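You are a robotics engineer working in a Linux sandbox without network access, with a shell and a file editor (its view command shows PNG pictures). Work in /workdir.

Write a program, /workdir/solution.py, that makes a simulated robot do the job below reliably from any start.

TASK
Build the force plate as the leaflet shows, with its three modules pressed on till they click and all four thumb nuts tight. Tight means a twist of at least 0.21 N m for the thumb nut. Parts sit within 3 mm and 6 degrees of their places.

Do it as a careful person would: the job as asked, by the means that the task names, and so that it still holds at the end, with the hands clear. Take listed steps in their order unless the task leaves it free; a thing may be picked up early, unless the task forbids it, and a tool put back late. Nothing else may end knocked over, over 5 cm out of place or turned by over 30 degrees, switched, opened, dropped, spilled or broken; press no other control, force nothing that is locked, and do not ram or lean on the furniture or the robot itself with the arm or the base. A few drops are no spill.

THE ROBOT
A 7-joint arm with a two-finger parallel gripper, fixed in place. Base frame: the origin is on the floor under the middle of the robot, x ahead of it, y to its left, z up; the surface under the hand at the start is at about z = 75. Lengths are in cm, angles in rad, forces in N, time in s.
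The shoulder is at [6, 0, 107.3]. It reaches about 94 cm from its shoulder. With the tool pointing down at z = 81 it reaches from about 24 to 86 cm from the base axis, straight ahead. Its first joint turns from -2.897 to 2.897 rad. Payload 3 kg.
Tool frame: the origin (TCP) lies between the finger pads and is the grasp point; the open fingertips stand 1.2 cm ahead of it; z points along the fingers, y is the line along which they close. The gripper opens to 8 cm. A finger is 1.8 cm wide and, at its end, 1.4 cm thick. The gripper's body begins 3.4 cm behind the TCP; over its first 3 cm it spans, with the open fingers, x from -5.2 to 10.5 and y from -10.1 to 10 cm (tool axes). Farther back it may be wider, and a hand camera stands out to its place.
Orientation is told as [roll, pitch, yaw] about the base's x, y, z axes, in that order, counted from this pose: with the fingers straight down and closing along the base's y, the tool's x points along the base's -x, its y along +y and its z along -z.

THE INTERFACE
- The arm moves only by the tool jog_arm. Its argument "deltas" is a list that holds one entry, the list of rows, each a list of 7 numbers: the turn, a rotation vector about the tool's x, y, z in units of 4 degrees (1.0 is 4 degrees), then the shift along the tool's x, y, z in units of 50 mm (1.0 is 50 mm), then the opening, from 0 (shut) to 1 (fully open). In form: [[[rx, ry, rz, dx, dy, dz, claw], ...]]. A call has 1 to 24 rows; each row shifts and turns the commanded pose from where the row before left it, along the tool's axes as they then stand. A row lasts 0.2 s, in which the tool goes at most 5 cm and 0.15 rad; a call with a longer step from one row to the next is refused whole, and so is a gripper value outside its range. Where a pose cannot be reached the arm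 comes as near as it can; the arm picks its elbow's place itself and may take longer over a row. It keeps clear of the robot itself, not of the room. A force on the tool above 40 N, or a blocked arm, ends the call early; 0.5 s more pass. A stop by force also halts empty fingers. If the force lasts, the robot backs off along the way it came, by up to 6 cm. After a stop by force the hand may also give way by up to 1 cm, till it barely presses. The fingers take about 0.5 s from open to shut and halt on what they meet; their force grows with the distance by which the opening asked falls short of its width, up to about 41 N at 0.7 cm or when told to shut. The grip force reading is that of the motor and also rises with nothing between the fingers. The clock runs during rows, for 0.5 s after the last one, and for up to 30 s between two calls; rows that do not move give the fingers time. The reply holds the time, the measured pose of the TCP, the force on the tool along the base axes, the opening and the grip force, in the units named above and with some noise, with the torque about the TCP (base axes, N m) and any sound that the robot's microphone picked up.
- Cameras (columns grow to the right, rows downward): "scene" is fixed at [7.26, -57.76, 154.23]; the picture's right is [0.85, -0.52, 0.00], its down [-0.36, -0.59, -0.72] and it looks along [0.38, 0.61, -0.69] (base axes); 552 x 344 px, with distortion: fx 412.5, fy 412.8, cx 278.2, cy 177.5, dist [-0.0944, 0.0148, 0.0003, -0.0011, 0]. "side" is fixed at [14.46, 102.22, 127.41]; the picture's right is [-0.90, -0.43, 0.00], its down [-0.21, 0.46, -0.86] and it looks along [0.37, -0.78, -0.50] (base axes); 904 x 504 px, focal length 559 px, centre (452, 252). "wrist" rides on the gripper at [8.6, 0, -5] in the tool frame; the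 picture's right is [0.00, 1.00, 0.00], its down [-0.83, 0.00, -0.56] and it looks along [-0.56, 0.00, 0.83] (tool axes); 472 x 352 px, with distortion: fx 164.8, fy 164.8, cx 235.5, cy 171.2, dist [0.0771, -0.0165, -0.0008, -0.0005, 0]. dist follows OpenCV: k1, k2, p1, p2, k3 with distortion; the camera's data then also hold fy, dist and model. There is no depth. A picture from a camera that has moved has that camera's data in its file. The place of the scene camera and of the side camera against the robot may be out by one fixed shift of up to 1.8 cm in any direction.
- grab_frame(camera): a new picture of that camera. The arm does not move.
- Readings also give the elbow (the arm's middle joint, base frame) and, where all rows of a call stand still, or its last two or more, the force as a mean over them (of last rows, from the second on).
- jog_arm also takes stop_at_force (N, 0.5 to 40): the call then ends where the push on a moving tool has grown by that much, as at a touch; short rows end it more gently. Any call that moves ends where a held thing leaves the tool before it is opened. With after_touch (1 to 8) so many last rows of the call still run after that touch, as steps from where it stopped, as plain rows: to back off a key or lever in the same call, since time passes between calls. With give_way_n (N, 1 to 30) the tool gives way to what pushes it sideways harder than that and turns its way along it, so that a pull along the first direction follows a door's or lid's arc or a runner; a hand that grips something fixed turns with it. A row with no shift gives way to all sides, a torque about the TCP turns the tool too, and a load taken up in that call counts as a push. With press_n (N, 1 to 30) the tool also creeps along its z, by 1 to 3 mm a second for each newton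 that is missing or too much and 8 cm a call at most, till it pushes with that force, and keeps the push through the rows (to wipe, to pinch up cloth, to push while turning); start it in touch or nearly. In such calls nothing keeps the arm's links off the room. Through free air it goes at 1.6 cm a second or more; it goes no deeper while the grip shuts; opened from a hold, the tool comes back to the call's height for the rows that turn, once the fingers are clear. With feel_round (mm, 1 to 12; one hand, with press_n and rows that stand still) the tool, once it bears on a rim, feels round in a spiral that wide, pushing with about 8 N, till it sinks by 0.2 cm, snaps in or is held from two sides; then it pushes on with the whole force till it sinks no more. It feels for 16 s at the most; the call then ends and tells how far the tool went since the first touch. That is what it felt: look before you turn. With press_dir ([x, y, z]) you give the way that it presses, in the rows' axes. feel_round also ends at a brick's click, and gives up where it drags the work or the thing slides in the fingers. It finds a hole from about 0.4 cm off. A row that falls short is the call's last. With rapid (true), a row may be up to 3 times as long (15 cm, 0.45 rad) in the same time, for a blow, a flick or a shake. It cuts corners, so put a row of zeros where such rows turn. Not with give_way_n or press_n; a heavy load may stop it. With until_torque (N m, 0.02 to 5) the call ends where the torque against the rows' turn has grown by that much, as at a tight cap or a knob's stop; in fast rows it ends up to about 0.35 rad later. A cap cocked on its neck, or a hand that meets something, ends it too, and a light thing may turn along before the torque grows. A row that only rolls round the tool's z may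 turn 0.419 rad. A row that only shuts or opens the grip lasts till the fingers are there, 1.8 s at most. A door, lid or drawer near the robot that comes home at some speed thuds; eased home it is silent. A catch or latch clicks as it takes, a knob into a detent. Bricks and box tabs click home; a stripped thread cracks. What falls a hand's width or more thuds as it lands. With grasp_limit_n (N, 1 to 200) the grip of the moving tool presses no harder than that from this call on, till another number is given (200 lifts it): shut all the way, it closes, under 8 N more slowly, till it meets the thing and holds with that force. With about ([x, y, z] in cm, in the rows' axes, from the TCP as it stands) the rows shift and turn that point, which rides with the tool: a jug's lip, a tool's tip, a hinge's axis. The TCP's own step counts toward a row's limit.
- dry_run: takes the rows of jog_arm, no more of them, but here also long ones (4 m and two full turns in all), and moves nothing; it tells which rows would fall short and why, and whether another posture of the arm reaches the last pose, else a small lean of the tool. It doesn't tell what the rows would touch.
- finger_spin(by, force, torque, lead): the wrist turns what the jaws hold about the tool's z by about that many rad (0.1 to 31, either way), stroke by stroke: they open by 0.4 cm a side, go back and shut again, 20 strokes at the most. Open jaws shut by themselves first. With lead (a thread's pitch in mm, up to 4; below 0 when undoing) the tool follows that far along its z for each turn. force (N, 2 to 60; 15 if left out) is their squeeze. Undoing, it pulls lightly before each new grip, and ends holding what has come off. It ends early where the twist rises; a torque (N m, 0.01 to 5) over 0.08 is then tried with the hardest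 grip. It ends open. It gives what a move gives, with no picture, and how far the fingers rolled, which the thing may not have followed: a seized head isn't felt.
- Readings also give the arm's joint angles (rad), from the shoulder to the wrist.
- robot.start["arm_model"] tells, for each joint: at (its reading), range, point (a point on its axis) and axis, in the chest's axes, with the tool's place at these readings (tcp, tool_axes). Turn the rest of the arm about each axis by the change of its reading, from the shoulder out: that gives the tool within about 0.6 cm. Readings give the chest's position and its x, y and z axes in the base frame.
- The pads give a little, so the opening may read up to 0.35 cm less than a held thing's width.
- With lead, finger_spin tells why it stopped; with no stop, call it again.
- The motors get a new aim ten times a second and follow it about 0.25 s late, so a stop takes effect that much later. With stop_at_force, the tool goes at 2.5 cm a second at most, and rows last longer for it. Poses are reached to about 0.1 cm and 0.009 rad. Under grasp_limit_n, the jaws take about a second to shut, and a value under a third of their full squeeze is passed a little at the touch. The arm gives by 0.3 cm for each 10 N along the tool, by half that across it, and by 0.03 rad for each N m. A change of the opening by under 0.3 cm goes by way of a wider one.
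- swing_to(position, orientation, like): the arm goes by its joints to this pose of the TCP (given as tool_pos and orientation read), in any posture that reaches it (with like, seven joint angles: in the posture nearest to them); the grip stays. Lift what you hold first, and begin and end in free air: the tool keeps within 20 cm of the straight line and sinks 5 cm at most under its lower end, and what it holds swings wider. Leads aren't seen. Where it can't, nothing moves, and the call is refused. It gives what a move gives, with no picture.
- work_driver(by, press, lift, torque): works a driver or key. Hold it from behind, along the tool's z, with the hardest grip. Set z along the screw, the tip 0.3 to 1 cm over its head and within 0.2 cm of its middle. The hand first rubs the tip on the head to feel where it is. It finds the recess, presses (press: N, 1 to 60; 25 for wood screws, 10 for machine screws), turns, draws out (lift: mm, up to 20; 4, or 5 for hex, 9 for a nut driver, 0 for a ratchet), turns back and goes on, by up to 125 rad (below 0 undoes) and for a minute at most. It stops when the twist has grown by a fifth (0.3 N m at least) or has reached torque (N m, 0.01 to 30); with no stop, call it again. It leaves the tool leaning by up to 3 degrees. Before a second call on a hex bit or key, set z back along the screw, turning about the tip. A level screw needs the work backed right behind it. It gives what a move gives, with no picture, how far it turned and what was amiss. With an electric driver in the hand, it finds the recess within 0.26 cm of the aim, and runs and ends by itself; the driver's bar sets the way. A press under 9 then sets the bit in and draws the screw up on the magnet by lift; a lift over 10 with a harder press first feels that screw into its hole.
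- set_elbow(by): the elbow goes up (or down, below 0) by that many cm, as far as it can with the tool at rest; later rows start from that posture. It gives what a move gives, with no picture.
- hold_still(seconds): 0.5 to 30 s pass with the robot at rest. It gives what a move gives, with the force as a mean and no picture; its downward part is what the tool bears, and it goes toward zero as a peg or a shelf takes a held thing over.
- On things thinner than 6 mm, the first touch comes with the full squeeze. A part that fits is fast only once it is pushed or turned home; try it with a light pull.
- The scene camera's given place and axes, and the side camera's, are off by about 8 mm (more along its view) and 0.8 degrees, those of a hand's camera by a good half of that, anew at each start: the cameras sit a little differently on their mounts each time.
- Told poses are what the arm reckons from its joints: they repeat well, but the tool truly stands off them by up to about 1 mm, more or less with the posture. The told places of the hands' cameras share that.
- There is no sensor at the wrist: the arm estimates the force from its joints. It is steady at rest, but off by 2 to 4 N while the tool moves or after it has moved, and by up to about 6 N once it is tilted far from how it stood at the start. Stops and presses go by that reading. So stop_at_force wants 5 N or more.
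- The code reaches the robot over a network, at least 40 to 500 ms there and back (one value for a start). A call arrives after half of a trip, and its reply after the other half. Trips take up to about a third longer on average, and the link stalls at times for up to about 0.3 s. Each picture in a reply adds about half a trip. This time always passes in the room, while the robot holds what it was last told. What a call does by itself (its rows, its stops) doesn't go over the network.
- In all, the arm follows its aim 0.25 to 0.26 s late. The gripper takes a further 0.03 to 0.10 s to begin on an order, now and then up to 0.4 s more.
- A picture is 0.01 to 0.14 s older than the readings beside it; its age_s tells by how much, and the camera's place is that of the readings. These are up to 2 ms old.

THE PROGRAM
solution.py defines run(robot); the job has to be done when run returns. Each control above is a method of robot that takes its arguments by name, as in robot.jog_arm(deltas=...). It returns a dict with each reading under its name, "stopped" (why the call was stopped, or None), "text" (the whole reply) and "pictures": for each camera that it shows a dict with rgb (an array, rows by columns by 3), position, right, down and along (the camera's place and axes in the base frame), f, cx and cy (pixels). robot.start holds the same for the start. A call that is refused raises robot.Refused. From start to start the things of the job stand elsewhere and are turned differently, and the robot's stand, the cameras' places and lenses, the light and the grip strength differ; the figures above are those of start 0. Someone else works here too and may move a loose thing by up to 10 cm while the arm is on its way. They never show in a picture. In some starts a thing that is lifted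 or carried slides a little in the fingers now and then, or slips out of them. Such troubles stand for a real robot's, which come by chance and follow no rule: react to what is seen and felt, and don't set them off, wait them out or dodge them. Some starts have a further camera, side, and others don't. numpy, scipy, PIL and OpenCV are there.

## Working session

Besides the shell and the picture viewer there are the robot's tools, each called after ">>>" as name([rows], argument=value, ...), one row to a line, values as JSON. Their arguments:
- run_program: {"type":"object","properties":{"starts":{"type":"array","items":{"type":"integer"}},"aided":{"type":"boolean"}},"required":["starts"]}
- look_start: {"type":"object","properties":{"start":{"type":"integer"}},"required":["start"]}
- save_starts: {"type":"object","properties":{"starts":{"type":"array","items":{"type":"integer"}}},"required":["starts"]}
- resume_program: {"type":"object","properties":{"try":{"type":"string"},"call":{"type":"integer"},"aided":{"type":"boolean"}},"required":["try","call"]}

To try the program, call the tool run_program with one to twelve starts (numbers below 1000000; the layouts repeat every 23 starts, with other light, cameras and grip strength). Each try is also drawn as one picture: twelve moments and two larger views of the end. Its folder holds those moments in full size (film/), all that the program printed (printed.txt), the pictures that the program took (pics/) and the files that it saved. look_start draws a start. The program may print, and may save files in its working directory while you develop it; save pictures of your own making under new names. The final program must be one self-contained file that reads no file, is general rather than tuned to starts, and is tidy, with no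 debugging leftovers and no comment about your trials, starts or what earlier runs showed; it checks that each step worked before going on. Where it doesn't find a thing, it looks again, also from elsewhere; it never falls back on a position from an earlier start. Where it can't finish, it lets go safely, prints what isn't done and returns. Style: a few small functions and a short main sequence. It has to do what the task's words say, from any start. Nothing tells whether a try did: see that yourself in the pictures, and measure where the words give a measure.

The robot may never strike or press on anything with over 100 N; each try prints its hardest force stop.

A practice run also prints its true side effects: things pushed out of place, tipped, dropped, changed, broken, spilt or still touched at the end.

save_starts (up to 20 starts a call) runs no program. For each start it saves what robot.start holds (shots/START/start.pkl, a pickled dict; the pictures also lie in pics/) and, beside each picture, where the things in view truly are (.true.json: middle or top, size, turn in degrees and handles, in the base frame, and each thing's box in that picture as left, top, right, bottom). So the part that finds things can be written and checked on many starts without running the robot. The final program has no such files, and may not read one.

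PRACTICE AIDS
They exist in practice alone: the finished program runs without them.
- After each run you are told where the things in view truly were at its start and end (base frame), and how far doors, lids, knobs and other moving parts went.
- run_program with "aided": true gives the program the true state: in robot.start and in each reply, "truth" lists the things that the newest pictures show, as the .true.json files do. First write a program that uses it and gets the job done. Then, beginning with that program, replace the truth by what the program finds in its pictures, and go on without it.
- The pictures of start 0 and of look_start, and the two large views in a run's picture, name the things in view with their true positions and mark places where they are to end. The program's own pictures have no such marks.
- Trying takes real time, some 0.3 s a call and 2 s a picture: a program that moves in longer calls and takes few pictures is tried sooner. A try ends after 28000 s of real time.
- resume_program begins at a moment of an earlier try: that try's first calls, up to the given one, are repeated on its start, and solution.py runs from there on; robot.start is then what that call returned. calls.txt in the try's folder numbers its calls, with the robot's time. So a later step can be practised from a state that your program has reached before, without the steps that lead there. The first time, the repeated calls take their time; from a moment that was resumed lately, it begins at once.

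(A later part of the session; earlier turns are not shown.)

```bash
cd /workdir && cat src/p3.py
```

```text
# ---------------------------------------------------------------- the bench

GRID = np.dstack([*np.mgrid[-110:110, -110:110], np.full((220, 220), TABLE)])
LOOKALIKES = {NUT: SENSOR, SENSOR: NUT, RING: RADIO, RADIO: RING}


def cell(points):
    return tuple(np.int32(np.round(np.asarray(points)[..., :2] + 110).clip(0, 219)).T)


class Bench:
    """What is known of the table and the things on it, and the ways to move and look about."""

    def __init__(self, robot):
        self.robot, self.arm = robot, Arm(robot)
        self.correction, self.table_tone = np.eye(4), None
        self.bare = np.zeros(GRID.shape[:2], np.uint8)
        self.top = np.zeros(GRID.shape[:2], np.uint8)
        self.leaflet = np.zeros((0, 3))
        self.base = None
        self.built = []             # the steps that are done
        self.views, self.hints = [], {}

    def picture(self):
        picture = self.robot.grab_frame(camera="wrist")["pictures"]["wrist"]
        return View(picture, self.arm.gap, self.correction, self.table_tone)

    def assembly(self):
        return [(BASE, self.base)] + [(kind, self.base @ HOSTS[host] @ seat) for kind, host, seat in self.built]

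    def floor(self, point):
        """The height of the table, the base or the deck under this point."""
        return max([TABLE] + [apply(pose, kind.shape[0].corners)[0, 2] for kind, pose in self.assembly()
                              if kind in HOSTS and (abs(apply(inv(pose), point)) < kind.size / 2)[:2].all()])

    def pose_cost(self, tool, opening, solids):
        cost = strain(tool)
        if cost >= BARRED:
            return cost
        centres, halves = boxes = hand_boxes(opening)
        room = min(distances(self.leaflet, tool, boxes).min(initial=9) / 2 - 0.15,
                   distances(solids[solids[:, 2] > tool[2, 3] - 6], tool, boxes).min(initial=9),
                   (apply(tool, centres)[:, 2] - halves @ abs(tool[2, :3]))[6:].min() - TABLE)
        return BARRED if room < 0.05 else cost + 6 * max(1 - room, 0) ** 3

    def solids(self):
        return np.vstack([surface(kind.shape, pose) for kind, pose in self.assembly()])

    def travel(self, goal, onward=()):
        """Go to the goal by a way that clears the leaflet; False if there is none."""
        def room(tool):
            bodies = [(tool, hand_boxes(8))]
            if load := self.arm.load:
                bodies.append((tool @ load.held, ([load.kind.middle], [load.kind.size / 2])))
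            return min(distances(self.leaflet, *body).min(initial=9) for body in bodies)

        needed = min(2.5, room(self.arm.tool) - 0.3, room(goal) - 0.3)
        farthest = max(to_polar(self.arm.tool)[1], to_polar(goal)[1])
        for widest in [farthest] + [radius for radius in (64, 54, 44) if radius < farthest]:
            poses = route(self.arm.tool, goal, widest)
            if min(map(room, poses)) > needed and self.arm.can_follow(poses + list(onward)):
                if self.arm.follow(poses):
                    raise Setback("the arm was stopped on its way")
                return True
        return False

    def note_bare(self, view):
        """Enter in the map where this view shows the table to be bare."""
        points = GRID.reshape(-1, 3)
        pixels = np.float32(view.pixels(points)).reshape(*self.bare.shape, 2)
        bare, seen = (cv2.remap(cv2.medianBlur(np.uint8(mask), 3), pixels, None, cv2.INTER_NEAREST)
                      for mask in (view.shows("table"), view.open))
        rays = GRID - view.camera[:3, 3]
        seen = (seen > 0) & (norm(rays, axis=2) < -2.2 * rays[..., 2])
        self.bare[seen] = bare[seen]
        _, patches, sizes, _ = cv2.connectedComponentsWithStats(
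            cv2.morphologyEx(self.bare, cv2.MORPH_OPEN, np.ones((3, 3))))
        if len(sizes) > 1:
            cells = np.argwhere(patches == 1 + sizes[1:, cv2.CC_STAT_AREA].argmax())
            cv2.fillConvexPoly(self.top, cv2.convexHull(np.int32(cells[:, ::-1])), 1)

    def look_at(self, point, height=22.0, aside=0):
        """A view from above the point, with the hand turned aside by about so much; None if out of reach."""
        twist, solids, options = to_polar(self.arm.tool)[3], self.solids(), []
        for yaw, lean, back in product(range(0, 360, 20), (30, 15), (1, 7, 14)):
            tool = turn(z=yaw) @ shift(-back) @ DOWN @ turn(y=lean) @ shift(*-CAMERA[:3, 3])
            tool = shift(point[0], point[1], TABLE + height) @ tool
            detour = abs(abs(to_polar(tool)[3] - twist) - aside)
            options.append((self.pose_cost(tool, 8, solids) + 0.3 * back - 0.03 * lean + 0.012 * detour, tool))
        self.arm.opening = 8.0
        for cost, tool in sorted(options, key=lambda item: item[0])[:12]:
            if cost < 20 and self.travel(tool):
                view = self.picture()
                self.note_bare(view)
                return view
        return None

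    def sweep(self, radius):
        """Views from high over the near edge of the table, from its one end to the other."""
        start, views = to_polar(self.arm.tool)[0], []
        for azimuths in (np.arange(start, 140, 22), np.arange(start - 22, -140, -22)):
            for azimuth in azimuths:
                if not self.travel(from_polar(azimuth, radius, TABLE + 27)):
                    break
                views.append(self.picture())
                self.note_bare(views[-1])
                self.table_tone = views[0].table_tone
                ahead = [from_polar(azimuth, reach, TABLE)[:3, 3] for reach in range(30, 90)]
                if self.top[cell(ahead)].sum() < 10:
                    break
        return views

    def survey(self):
        """Find the base and the leaflet, and learn how the camera sits."""
        for radius in (42, 50):
            views = self.sweep(radius)
            score, base = max((found for view in views for found in spot(view, BASE)),
                              key=lambda item: item[0], default=(0, None))
            if score > 0.6:
                break
        else:
            raise Setback("the base was not found")
        self.base = base
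        self.place_leaflet(views)
        close = []
        for twist, side, lean in ((-80, 4, 0), (0, -4, 15), (90, 4, 0), (175, -4, 15)):
            yaw = to_polar(base)[0] + twist
            tool = shift(*base[:2, 3], CRUISE + 1) @ turn(z=yaw) @ shift(lean / 5 - 3, side) @ DOWN @ turn(y=lean)
            if self.pose_cost(tool, 8, self.solids()) < 5 and self.travel(tool):
                close.append(self.picture())
        showing = [view for view in close + views if overlap(view, BASE, base) > 0.6]
        self.correction, self.base = calibrate(showing, right_way_round(showing, base))
        for view in views + close:
            view.correct(self.correction)
        self.place_leaflet(views)

    def place_leaflet(self, views):
        score, pose = find_leaflet(views, self.base[:3, 3])
        if score > 5000:
            sheet = apply(pose, list(product(np.linspace(0, 32, 17), np.linspace(-21, 21, 22), [0])))
            sides = sheet.reshape(17, 22, 3)[:, [0, -1]].reshape(-1, 3)
            stand = [sides - share * (sides - TABLE) * (0, 0, 1) for share in np.linspace(0, 1, 8)]
            self.leaflet = np.vstack([sheet] + stand)

    def scan(self, offset):
        """Look the whole table over from above."""
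        self.views, self.hints = [], {}
        for radius, way in ((38, 1), (58, -1), (78, 1)):
            pitch = np.degrees(22 / radius)
            for azimuth in np.arange(offset * pitch - 140, 140, pitch)[::way]:
                point = from_polar(azimuth, radius, TABLE)[:3, 3]
                if self.top[cell(point)] and not self.under_leaflet(point):
                    self.views.append(self.look_at(point, height=25))
        self.views = [view for view in self.views if view]

    def under_leaflet(self, point):
        return norm((self.leaflet - point)[:, :2], axis=1).min(initial=9) < 1.1

    def is_loose(self, kind, pose):
        """Whether a part seen at this pose can be one that is still to be built in."""
        middle = apply(pose, kind.middle)
        taken = [apply(place, other.middle) for other, place in self.assembly()
                 if other in (kind, LOOKALIKES.get(kind))]
        if kind is PEG:
            taken += list(surface(BASE.shape[1:4], self.base))
        near = any(norm((point - middle) * (1, 1, 0.5)) < 1.5 for point in taken)
        return self.top[cell(middle)] and not self.under_leaflet(middle) and not near

    def places_to_look(self, kind):
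        """Where the last scan showed something like this kind, likeliest first."""
        if kind not in self.hints:
            found = [item for view in self.views for item in self.identify(view, kind, 32)]
            self.hints[kind] = []
            for score, pose in sorted(found, key=lambda item: -item[0]):
                point = apply(pose, kind.middle)
                if score > 0.15 and all(norm(point - other) > 3 for other in self.hints[kind]):
                    self.hints[kind].append(point)
            del self.hints[kind][7:]
        return self.hints[kind]

    def identify(self, view, kind, radius):
        """(score, pose) of the loose parts of this kind within a radius of the camera, best first."""
        found = [item for item in recognise(view, kind, radius, self.floor) if self.is_loose(kind, item[1])]
        if found and kind in LOOKALIKES:
            other = LOOKALIKES[kind]
            for rival, place in recognise(view, other, radius, self.floor):
                found = [(score / 2 if score < rival and norm(apply(pose, kind.middle) - apply(place, other.middle)) < 2.5
                          else score, pose) for score, pose in found]
        return sorted(found, key=lambda item: -item[0])

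    def examine(self, kind, point):
        """Look for a part round this point: (view from straight above it, pose), or None."""
        aside = 0
        for _ in range(3):
            view = self.look_at(point, aside=aside)
            found = self.identify(view, kind, 18) if view else []
            found.sort(key=lambda item: 0.01 * norm(apply(item[1], kind.middle) - point) - item[0])
            if not found or found[0][0] < 0.2:
                return None
            score, pose = found[0]
            aim, point = point, apply(pose, kind.middle)
            if score > 0.45 and norm((point - aim)[:2]) < 3:
                return view, pose
            aside = 0 if score > 0.45 else 80
        return None

    def find(self, kind):
        for offset in (None, 0.0, 0.5):
            if offset is not None:
                self.scan(offset)
            hints = self.places_to_look(kind)
            while hints:
                found = self.examine(kind, hints.pop(0))
                if found:
                    return found
        raise Missing(f"no {kind.name} was found")

    def clutter(self, view, kind, pose):
        """Points on the tops of whatever stands round a part, with heights guessed from the colours."""
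        height = np.zeros(view.open.shape, np.float32)
        for colour, tall in HEIGHTS.items():
            height[view.shows(colour)] = tall
        height[cv2.dilate(np.uint8(view.cover(kind.shape, pose)), np.ones((7, 7))) > 0] = 0
        height = cv2.medianBlur(height, 5)
        points = view.ground(height > 0, TABLE + height[height > 0])
        points = points[(self.top[cell(points)] > 0) & (norm(points - pose[:3, 3], axis=1) < 18)]
        return points[np.unique(np.round(points / 0.5), axis=0, return_index=True)[1]]

    def locate(self, view, host, in_front=()):
        """The pose of the base or the deck in a close view. The base is loose and may have crept."""
        others = [item for item in self.assembly()[1:] if item[0] is not host] + list(in_front)
        support, pose = max((fit([view], host, self.base @ HOSTS[host], (1, 1, 0.05, 0.1, 0.1, 4),
                                 others=others, reaches=reaches) for reaches in ((5, 3, 2), (20, 12, 7, 4, 2))),
                            key=lambda item: item[0])
        if support < 0.45:
            raise Setback(f"the {host.name} is not where it was")
        base = pose @ inv(HOSTS[host])
        self.base = shift(*base[:2, 3], TABLE) @ turn(z=heading(base[:, 0]))
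        return pose

    def free_spot(self):
        """The middle of the widest bare patch of table within easy reach."""
        room = cv2.distanceTransform(self.bare & self.top, cv2.DIST_L2, 3)
        room -= 0.5 * (abs(norm((GRID - SHOULDER)[..., :2], axis=2) - 58) - 10).clip(0)
        return GRID.reshape(-1, 3)[room.argmax()]


class Missing(Exception):
    """A part is nowhere to be seen."""


# ---------------------------------------------------------------- building

def landings(bench, grasp, targets, solids):
    """(cost, target) for each target pose at which the hand can set the part down, best first."""
    options = [(bench.pose_cost(target @ inv(grasp.held), grasp.width + 0.8, solids), target) for target in targets]
    return sorted((item for item in options if item[0] < BARRED), key=lambda item: item[0])


def resting_poses(bench, kind, pose):
    """Poses on a free spot from which a part is easier to take; if it lies, head towards the robot."""
    spot_, middle = bench.free_spot(), apply(pose, kind.middle)
    centred = shift(-middle[0], -middle[1], -bench.floor(middle)) @ pose
    poses = [shift(*spot_) @ turn(z=yaw) @ centred for yaw in range(0, 360, 15)]
    homeward = (SHOULDER - spot_)[:2] / norm((SHOULDER - spot_)[:2])
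    return [pose for pose in poses if pose[2, 2] > 0.9 or pose[:2, 2] @ homeward > 0.7]


def plan(bench, kind, view, pose, goal):
    """(grasp, resting poses) to try, best first; the latter are None if it can go straight to the goal."""
    clutter, solids = bench.clutter(view, kind, pose), bench.solids()
    seats = [goal @ spin for spin in spins(kind)]
    rests = [] if kind is DECK else resting_poses(bench, kind, pose)
    options, best, known = [], BARRED, {}
    for grasp in grasps(kind, pose, bench.floor(apply(pose, kind.middle))):
        if grasp.cost > best + 3:
            break
        grasp.cost += bench.pose_cost(grasp.tool, grasp.opening, solids)
        if grasp.cost >= min(best + 3, BARRED):
            continue
        boxes = hand_boxes(grasp.opening)
        room = np.min([distances(clutter, shift(z=z) @ grasp.tool, boxes) for z in (0, 1.5)], axis=0)
        grasp.cost += ((0.7 - room).clip(0) ** 2).sum()
        for targets, extra in ((seats, 0), (rests, 8)):
            key = extra, grasp.width, *np.round(grasp.held[:3, 2:], 2).ravel()
            if key not in known:
                known[key] = landings(bench, grasp, targets, solids)[:1]
            for cost, _ in known[key]:
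                options.append((grasp.cost + cost + extra, grasp, rests if extra else None))
                best = min(best, options[-1][0])
    return [option[1:] for option in sorted(options, key=lambda item: item[0])]
```

```bash
cd /workdir && cat src/p4.py; cat dev/build.sh dev/trace.py dev/c.sh dev/v.sh; ls dev; ls runs
```

```text
def take(bench, kind, goal):
    """Find a part and pick it up. If it has to be taken anew elsewhere, tell the poses to rest it in."""
    arm = bench.arm
    view, pose = bench.find(kind)
    bench.hints[kind].insert(0, apply(pose, kind.middle))
    for grasp, rests in plan(bench, kind, view, pose, goal)[:30]:
        arm.opening = grasp.opening
        if bench.travel(shift(z=4.5) @ grasp.tool, [grasp.tool]):
            break
    else:
        raise Setback("it is out of reach")
    close = bench.picture()
    fresh = fit([view, close], kind, pose, kind.play, reaches=(5, 3, 2))[1]
    if overlap(close, kind, fresh) < 0.5 and fit([close], kind, fresh, [0.03] * 6, reaches=(2,))[0] < 0.45:
        raise Setback("it is no longer where it was")
    grasp.tool = shift(*apply(fresh @ inv(pose), grasp.tool[:3, 3]) - grasp.tool[:3, 3]) @ grasp.tool
    short = arm.lower(grasp.tool, 10)
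    if short > 0.5:
        raise Setback("something is in the way of the fingers")
    arm.set_opening(0)
    if not -0.4 < arm.gap - grasp.width < 0.8:
        arm.release()
        raise Setback("the fingers did not get a good hold")
    grasp.held = shift(*-short * arm.tool[2, :3]) @ grasp.held
    arm.load = grasp
    arm.rise(5, speed=6)
    del bench.hints[kind][0]
    return rests


def in_hand(view, grasp):
    """The pose of the held part in the tool's frame. It may have slid or turned between the pads."""
    def fitted(held, play, reaches):
        return fit([view], kind, view.tool @ held, play, view.tool, reaches=reaches)

    kind = grasp.kind
    support, pose = fitted(grasp.held, (1, 1, 1, 5, 5, 3) if kind is DECK else (0.2, 0.03, 0.03, 0.5, 2, 0.5),
                           (8, 5, 3, 2) if kind is DECK else (4, 3, 2))
    slides = [shift(x, 0, z) @ turn(y=pitch) @ grasp.held
              for x, z, pitch in product((-0.4, 0, 0.4), (-0.3, 0.1, 0.5), (-10, 0, 10))]
    best, slid = max((fitted(held, (0.5, 0.03, 0.5, 0.5, 15, 0.5), (5, 3, 2)) for held in slides),
                     key=lambda item: item[0])
    if max(best, support) < 0.3:
        raise Setback("it does not sit well in the fingers")
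    return inv(view.tool) @ (slid if best > support + 0.1 else pose)


def carry(bench, targets, height):
    """Bring the held part to this height above the handiest of the targets, and tell which that is."""
    grasp = bench.arm.load
    for _, target in landings(bench, grasp, targets, bench.solids()):
        goal = target @ inv(grasp.held)
        if bench.travel(shift(z=height) @ goal, [goal]):
            return target
    raise Setback("its place is out of reach")


def set_down(bench, rests):
    arm, grasp = bench.arm, bench.arm.load
    target = carry(bench, rests, 3)
    arm.lower(target @ inv(in_hand(bench.picture(), grasp)), 7, speed=1.5)
    bench.hints[grasp.kind].insert(0, apply(target, grasp.kind.middle))
    arm.release()


def put_back(bench):
    arm = bench.arm
    if arm.load and bench.travel(shift(z=4.5) @ arm.load.tool):
        arm.lower(arm.load.tool, 8)
        arm.release()


def line_up(bench, host, seat):
    """Hold the part just above its seat, going by pictures of both; the tool's pose when it is home."""
    arm, grasp = bench.arm, bench.arm.load
    for height in (0.7, 0.35):
        view = bench.picture()
        grasp.held = in_hand(view, grasp)
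        goal = bench.locate(view, host, [(grasp.kind, view.tool @ grasp.held)]) @ seat @ inv(grasp.held)
        arm.follow([shift(z=grasp.kind.entry + height) @ goal], speed=5)
    return goal


def put_in(bench, kind, host, seat):
    """Set the held part on its seat and let go of it."""
    arm, frame = bench.arm, bench.base @ HOSTS[host]
    targets = [frame @ seat @ shift(z=kind.thread) @ spin for spin in spins(kind)]
    seat = inv(frame) @ carry(bench, targets, kind.entry + 2.5)
    for _ in range(3):
        goal = line_up(bench, host, seat)
        short = arm.lower(goal, 7, speed=1.5)
        if short > 0.15:
            short = arm.press(9) - goal[2, 3]
        if short > 0.25 + 0.15 * kind.clicks:
            short = arm.press(10, feel_round=4) - goal[2, 3]
        if kind.clicks and short < kind.entry - 0.25:
            short = arm.press(20) - goal[2, 3]
        if short < 0.25:
            return arm.release()
        arm.rise(kind.entry + 1.5 - short)
    put_back(bench)
    raise Setback("it would not go in")


def standing_proud(bench, view, kind, host, seat):
    """How far above its seat a part sits in this view; None if it is not there."""
    pose = bench.base @ HOSTS[host] @ seat
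    pose = bench.locate(view, host, [(kind, pose)]) @ seat
    slack = 0.03 if kind.round else 0.3
    support, found = max((fit([view], kind, pose @ shift(z=z), (slack, slack, 0.5, 0.7, 0.7, 3),
                              others=bench.assembly(), reaches=(4, 3, 2)) for z in (0, 0.4, 0.8)),
                         key=lambda item: item[0])
    x, y, z = step_between(pose, found)[:3]
    return z if support > 0.45 and np.hypot(x, y) < 0.3 else None


def is_in_place(bench, view, kind, host, seat):
    height = standing_proud(bench, view, kind, host, seat) if view else None
    return height is not None and height < kind.thread + 0.3 + 0.3 * kind.clicks


def mount(bench, kind, host, seat):
    """Get a part onto its seat, beginning anew whenever something goes wrong."""
    arm = bench.arm
    for _ in range(10):
        goal = bench.base @ HOSTS[host] @ seat
        try:
            if not arm.load and (rests := take(bench, kind, goal)):
                set_down(bench, rests)
                continue
            put_in(bench, kind, host, seat)
            if (is_in_place(bench, bench.picture(), kind, host, seat)
                    or is_in_place(bench, bench.look_at(goal[:3, 3], aside=90), kind, host, seat)):
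                return
            raise Setback("it is not seen in its place")
        except Setback as trouble:
            print(f"{kind.name}: {trouble}; trying again")
            bench.places_to_look(kind).insert(0, arm.tool[:3, 3])
    raise Setback(f"the {kind.name} could not be put in place")


def click(bench, kind, host, seat):
    """Press a module home with the shut fingers, unless it has clicked already."""
    arm, solids = bench.arm, bench.solids()
    top = bench.base @ HOSTS[host] @ seat @ shift(z=kind.size[2] + 1.2)
    tool = min((top @ spin @ DOWN for spin in spins(NUT)), key=lambda pose: bench.pose_cost(pose, 0, solids))
    for force in (22, 30):
        if "snap" not in arm.sounds:
            arm.set_opening(0)
            if bench.travel(shift(z=2) @ tool, [tool]):
                arm.lower(tool, 7)
                arm.press(force)
                arm.rise(5)
    if "snap" not in arm.sounds:
        raise Setback(f"the {kind.name} did not click")


def tighten(bench, kind, host, seat):
    """Screw a nut down, stroke by stroke, till it resists."""
    def over(twist, height=1.5):
        return from_polar(azimuth, radius, z + height, twist)

    arm, solids = bench.arm, bench.solids()
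    azimuth, radius, z = to_polar(bench.base @ HOSTS[host] @ seat)[:3]
    twists = np.arange(TWISTS[0], TWISTS[1] + 1, 15)
    free = twists[[bench.pose_cost(over(twist), 3.8, solids) < BARRED for twist in twists]]
    stroke = max(np.split(free, np.flatnonzero(np.diff(free) > 15) + 1), key=len)
    arm.opening = 3.8
    if len(stroke) < 3 or not bench.travel(over(stroke[-1], 4.5)) or arm.lower(over(stroke[-1]), 10) > 0.4:
        raise Setback("the hand cannot get round a thumb nut")
    turned = 0.0
    while turned < kind.thread / THREAD_PITCH + 2:
        arm.set_opening(0)
        stopped = arm.twist_to(stroke[0], THREAD_PITCH, until_torque=0.3)
        turned += max(stroke[-1] - to_polar(arm.tool)[3], 30) / 360
        torque = arm.reading["torque"][2]
        arm.set_opening(3.8)
        torque -= arm.reading["torque"][2]
        if stopped and abs(torque) > TIGHT + 0.04 and turned > kind.thread / THREAD_PITCH - 1.5:
            break
        arm.twist_to(stroke[-1])
        arm.follow([over(stroke[-1])], speed=6)
    arm.rise(4)
    height = standing_proud(bench, bench.picture(), kind, host, seat)
    if height is None or height > 0.25:
        raise Setback("a thumb nut did not go down its thread")


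def run(robot):
    bench = Bench(robot)
    try:
        bench.survey()
        for step in STEPS:
            bench.arm.sounds = ""
            mount(bench, *step)
            if step[0].clicks:
                click(bench, *step)
            if step[0].thread:
                tighten(bench, *step)
            bench.built.append(step)
        print("The force plate is built.")
    except (Setback, Missing, robot.Refused) as trouble:
        print(f"Stopped: {trouble}. Not done:", ", ".join(step[0].name for step in STEPS[len(bench.built):]))
        put_back(bench)
    bench.arm.rise(10)
cd /workdir; cat src/p1.py src/p2.py src/p3.py > solution.py; [ -f src/p4.py ] && cat src/p4.py >> solution.py; cp solution.py dev/sol.py
for p in "$@"; do cat dev/$p.py >> solution.py; done; python -c "import solution" && wc -l dev/sol.py; rm -rf __pycache__


import builtins, pickle, time, traceback
_out = open('out.txt', 'w', buffering=1); _pk = open('log.pkl', 'wb'); _N = [0, 0]; _T0 = time.time(); _tag = ['']
def log(*a): builtins.print(*a, file=_out)
def print(*a): builtins.print(*a); log('PRINT', *a)
def P(T): return '%s %s' % (T[:3, 3].round(2).tolist(), Rotation.from_matrix(T[:3, :3]).as_euler('xyz', degrees=True).round(1).tolist())
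_STD = {'stopped','text','time_s','tool_pos','orientation','contact_force','torque','finger_gap','grip_force','joint angles','elbow',"joints allow a turn about the tool's z of",'chest position','chest axes','pictures','truth'}
class Spy:
    def __init__(s, r):
        s.r = r; s.start = r.start; s.Refused = r.Refused; s.truth = None
        if 'tool_pos' not in s.start: s.start = r.hold_still(seconds=.5)
        s.last = s.start
    def __getattr__(s, name):
        def call(**kw):
            t = time.time(); L = getattr(s.r, name)(**kw); d = kw.pop('deltas', [[]])[0]; _N[0] += 1; t = '(%.1fs)' % (time.time() - t); kw.pop('press_dir', 0)
            if name == 'grab_frame':
                p = dict(L['pictures']['wrist']); p['png'] = cv2.imencode('.png', p.pop('rgb'))[1]; s.truth = L.get('truth')
                pickle.dump(('pic', s.last['finger_gap'], p, s.truth, _tag[0]), _pk); _pk.flush(); log(' #%d PIC' % _N[0], _N[1], t); _N[1] += 1
            elif name == 'dry_run':
                log(' #%d dry' % _N[0], str(L.get('would fall short', ''))[:150], t)
            else:
                s.last = L
                log(' #%d' % _N[0], len(d), kw or '', L['time_s'], L['tool_pos'], L['orientation'], 'F', L['contact_force'], 'T', L['torque'], 'g', L['finger_gap'], L['grip_force'], 'q', np.round(L['joint angles'], 1).tolist()[2:],
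                    (L['stopped'] or '').split('; the comm')[0].replace('the force on the tool changed by as much as was asked', 'FORCE'), {k: v for k, v in L.items() if k not in _STD and not k.startswith(('stop', 'mean'))} or '', t)
            return L
        return call
def keep(*a): pickle.dump(a, _pk); _pk.flush()
def wrap(owner, name, after=None, before=None):
    f = owner[name] if isinstance(owner, dict) else getattr(owner, name)
    def g(*a, **k):
        if before: before(*a, **k)
        r = f(*a, **k)
        if after: after(r, *a, **k)
        return r
    owner.__setitem__(name, g) if isinstance(owner, dict) else setattr(owner, name, g)
G = globals()
wrap(Bench, 'survey', lambda r, b: (log('SURVEY', P(b.base), step_between(np.eye(4), b.correction).round(2), b.table_tone), keep('survey', b.correction, b.table_tone, b.base, b.leaflet)))
wrap(G, 'find_leaflet', lambda r, *a: log('LEAFLET', r[0], P(r[1])))
wrap(Bench, 'scan', lambda r, b, o: keep('scan', b.top, b.bare), lambda b, o: (log('SCAN', o), _tag.__setitem__(0, 'scan')))
wrap(Bench, 'examine', lambda r, b, k, p: log('FOUND', k.name, r and P(r[1])), lambda b, k, p: (log('EXAMINE', k.name, np.round(p, 1), 'real %.0f' % (time.time() - _T0)), _tag.__setitem__(0, k.name)))
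wrap(Bench, 'identify', lambda r, b, v, k, rad: rad < 30 and log('  ident', [(round(float(s), 2), apply(T, k.middle).round(1).tolist()) for s, T in r[:3]]))
wrap(G, 'plan', lambda r, b, k, v, T, g: (keep('plan', _N[1] - 1, k.name, T, b.bare, b.top), [log('PLAN', k.name, len(r), 'cost %.1f' % q.cost, to_polar(q.tool).round(1).tolist(), 'open', round(q.opening, 1), 'STAGE' if st else '') for q, st in r[:1]] or log('PLAN NONE', k.name)))

def S(a, b): return step_between(a, b).round(2).tolist()
_fits = []
wrap(G, 'fit', lambda r, *a, **k: _fits.append(round(float(r[0]), 2)))
_clear = lambda *a, **k: _fits.clear()
wrap(G, 'in_hand', lambda r, v, g: (log('HELD', g.kind.name, 'sup', _fits[0], max(_fits), 'move', (r - g.held)[:3, 3].round(2).tolist(), S(inv(r), inv(g.held))[3:]), keep('held', _N[1] - 1, g.kind.name, g.held, r)), _clear)
_b0 = [0]
wrap(Bench, 'locate', lambda r, b, v, h, *a: (log('HOST', h.name, _fits, S(_b0[0] @ HOSTS[h], r)), keep('host', _N[1] - 1, h.name, r, len(b.built))), lambda b, *a: (_clear(), _b0.__setitem__(0, b.base)))
wrap(G, 'standing_proud', lambda r, b, v, k, h, s: (log('PROUD', k.name, r and round(r, 2), _fits[2:]), keep('proud', _N[1] - 1, len(b.built), b.base)))
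wrap(Arm, 'lower', lambda r, *a, **k: log('  short %.2f' % r))
for _n in ('mount', 'take', 'put_in', 'set_down', 'put_back', 'click', 'tighten'):
    wrap(G, _n, None, lambda b, *a, _n=_n: (log(_n.upper(), len(b.built), getattr(a[0], 'name', '') if a else '', 't', b.arm.reading['time_s'], 'real %.0f' % (time.time() - _T0), 'call', _N[0]),
         _n == 'mount' and keep('state', _N[0], len(b.built), b.base, {k.name: list(v) for k, v in b.hints.items()})))
_run = run
def run(robot):
    try: _run(Spy(robot))
    except Exception: print(traceback.format_exc()[-900:])
    log('END real %.0f' % (time.time() - _T0))
# usage: c.sh run firstline lastline : compact log
sed -n "$2,$3p" /workdir/runs/$1/out.txt | grep -v " dry  (" | sed -E "s/'(stop_at_force|press_n|until_torque|feel_round)': /\1=/g; s/stop_at_force/stop/; s/ q \[[^]]*\]//; s/ T \[[^]]*\]//; s/, /,/g; s/\] \[[^]]*\] F/] F/; s/\([0-9.]+s\)//; s/the tool went since the first touch/went/; s/it sank and bears again,or is held from two sides/SANK/; s/stopped in row/@/; s/ #[0-9]+ PIC /P/; s/ [0-9]+\.[0-9] \[/ [/; s/'stops so far[^}]*//; s/ +/ /g" | cut -c1-170
# usage: v.sh run from-pattern to-pattern : compact call log
awk "/$2/{f=1} f&&/$3/&&n>0{exit} f{print;n++}" /workdir/runs/$1/out.txt | grep -v " dry  (" | sed -E "s/'(stop_at_force|press_n|until_torque|feel_round)': /\1=/g; s/stop_at_force/stop/; s/ q \[[^]]*\]//; s/, /,/g; s/\] \[[^]]*\] F/] F/; s/\([0-9.]+s\)//; s/the tool went since the first touch/went/" | grep -v " PIC "
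build.sh
c.sh
cal.pkl
cal11.pkl
col1.py
col2.py
crop.py
findonly.py
geo1.py
geo2.py
ik.py
leaf1.py
lg.py
lib0.py
lib1.py
mont.py
ortho.py
probe.py
short.py
show.py
sol.py
t1.py
t10.py
t11.py
t12.py
t13.py
t14.py
t15.py
t16.py
t2.py
t3.py
t4.py
t5.py
t6.py
t7.py
t8.py
t9.py
trace.py
util.py
v.sh
vis0.py
003_start0
004_start0
004_start23
004_start46
005_start0
006_start0
007_start0
008_start0
009_start0
010_start0
011_start1
011_start12
011_start16
011_start17
011_start18
011_start2
011_start3
011_start4
011_start5
011_start6
011_start7
011_start8
012_start6
013_start24
013_start25
013_start26
013_start27
013_start28
013_start30
013_start32
013_start33
013_start34
013_start35
013_start39
013_start40
014_start23
014_start26
014_start35
015_start23
016_start1
016_start26
016_start28
016_start29
016_start30
016_start31
016_start32
016_start35
016_start37
016_start39
016_start40
016_start46
```

```bash
cd /workdir; cat dev/lg.py; cat dev/t15.py; cat dev/t13.py; cat dev/short.py; ls start0/pics runs/016_start1 shots | head -80
```

```text
import pickle,glob,sys,re,time
from sol import *
from vis0 import sheet
KINDS={k.name:k for k,_,_ in STEPS}
PAL={'table':(90,90,90),'steel':(0,255,255),'white':(255,255,255),'grey':(130,130,200),'blue':(0,0,255),'green':(0,200,0),'wood':(200,170,110),'brown':(110,40,20),'yellow':(255,255,0),'orange':(255,120,0),'black':(255,0,255)}
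class Log:
    def __init__(s,run):
        s.run=run;s.rec=[];f=open(f'/workdir/runs/{run}/log.pkl','rb')
        while True:
            try:s.rec.append(pickle.load(f))
            except Exception:break
        s.pics=[r for r in s.rec if r[0]=='pic'];sv=s.of('survey');_,s.corr,s.tone,s.base,s.leaflet=sv[0] if sv else (0,np.eye(4),None,0,0)
    def of(s,k): return [r for r in s.rec if r[0]==k]
    def view(s,i):
        _,gap,p,tr,tag=s.pics[i];return View(dict(p,rgb=cv2.imdecode(p['png'],1)),gap,s.corr,s.tone)
def runs(n): return sorted((p.split('/')[-1] for p in glob.glob(f'/workdir/runs/{n}_start*')),key=lambda r:int(r.split('start')[1]))
def crop(v,items,size=150,pad=10,text='',mask=None,others=(),dots=True):
    uv=np.vstack([v.pixels(apply(T,p.corners)) for k,T in items[:1] for p in k.shape]).clip(0,v.size);c=(uv.min(0)+uv.max(0))/2;h=np.ptp(uv,axis=0).max()/2+pad;sc=size/2/h
    M=np.array([[-sc,0,size/2+sc*c[0]],[0,-sc,size/2+sc*c[1]]]);src=255*(v.rgb/255)**.75 if mask is None else np.dstack([np.float32(mask)*255]*3)
    im=np.uint8(cv2.warpAffine(src,M,(size,size),flags=cv2.INTER_CUBIC).clip(0,255))
    for k,T in items if dots else ():
        e=find_edges(v,k.shape,T,others,2);ok=(abs(misses(v,T,e))<1)&(e[3]>0)
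        for u,o in zip(v.pixels(apply(T,e[0]))@M[:,:2].T+M[:,2],ok): cv2.circle(im,tuple(int(a) for a in u.round()),0 if size<200 else 1,(0,255,0) if o else (255,0,255),-1)
    cv2.putText(im,text,(1,10),0,.38,(255,0,0));return im
from lg import *
ims=[]
for run in runs(sys.argv[1]):
    L=None;state=0;n=-1
    for l in open(f'../runs/{run}/out.txt'):
        if ' PIC ' in l: n=int(l.split()[2])
        if 'slipped' in l or 'nut: it is not seen' in l: state=1;why=l.split()[-7][:4] if 'slipped' in l else 'fell'
        if state and l.startswith('EXAMINE'): p=np.array([float(a) for a in re.search(r'\[(.*)\]',l)[1].split()])
        if state and l.startswith('FOUND'):
            L=L or Log(run);v=L.view(n);m=re.search(r'\[(.*?)\]',l);state=0
            q=np.array([float(a) for a in m[1].split(',')]) if m else np.r_[p[:2],75]
            ims.append(crop(v,[(RING,shift(*q))],size=200,pad=22 if m else 130,dots=False,text='%s/%d %s d%.0f'%(run[9:],n,why,norm((p-q)[:2]))))
            if m: ims.append(crop(L.view(n+1),[(RING,shift(*q))],size=200,pad=22,dots=False))
sheet(ims)
from lg import *
ims=[]
for run in sys.argv[1].split(','):
  L=Log(run);lo,hi=(int(a) for a in sys.argv[2:4]) if len(sys.argv)>2 else (0,9999);last=None
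  for r in L.rec:
    if r[0]=='host': H=r[3]
    if r[0] in('held','proud') and not lo<=r[1]<=hi: continue
    if r[0]=='held' and (last!='held' or len(sys.argv)>2):
        v=L.view(r[1]);ims.append(crop(v,[(KINDS[r[2]],v.tool@r[4])],size=200,text='%d held'%r[1]))
    if r[0]=='proud':
        v=L.view(r[1]);k,h,s=STEPS[r[2]];ims.append(crop(v,[(k,H@s)],size=200,text='%d seat'%r[1]))
    if r[0] in('held','proud'): last=r[0]
sheet(ims)

del STEPS[7:]
runs/016_start1:
calls.txt
film
film.png
log.pkl
out.txt
pics
printed.txt
solution.py

shots:
0
1
10
11
12
13
14
15
16
17
18
19
2
20
21
22
23
24
25
3
4
46
5
6
7
8
9

start0/pics:
000_scene.json
000_scene.png
000_side.json
000_side.png
000_wrist.json
000_wrist.png
```

View /workdir/start0/pics/000_scene.png

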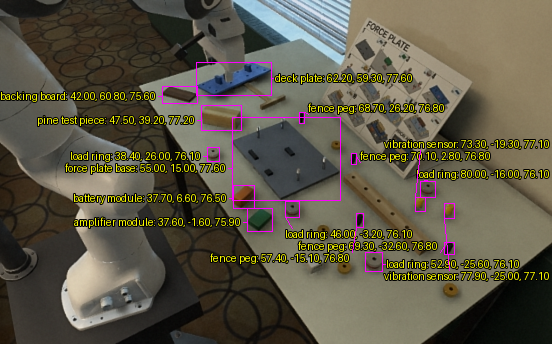

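```bash
cd /workdir/dev && bash build.sh trace >/dev/null; rm -f /tmp/a.png; OMP_NUM_THREADS=1 python t15.py 016; cat ../runs/016_start40/printed.txt | tail -30; ls ../runs/003_start0 ../runs/003_start0/pics | head -60
```

```text
Stopped: no fence peg was found. Not done: fence peg, backing board, pine test piece, battery module, radio module
../runs/003_start0:
calls.txt
film
film.png
pics
printed.txt
solution.py

../runs/003_start0/pics:
000_scene.json
000_scene.png
000_side.json
000_side.png
000_wrist.json
000_wrist.png
002_wrist.json
002_wrist.png
004_wrist.json
004_wrist.png
007_wrist.json
007_wrist.png
009_wrist.json
009_wrist.png
011_wrist.json
011_wrist.png
015_wrist.json
015_wrist.png
017_wrist.json
017_wrist.png
020_wrist.json
020_wrist.png
```

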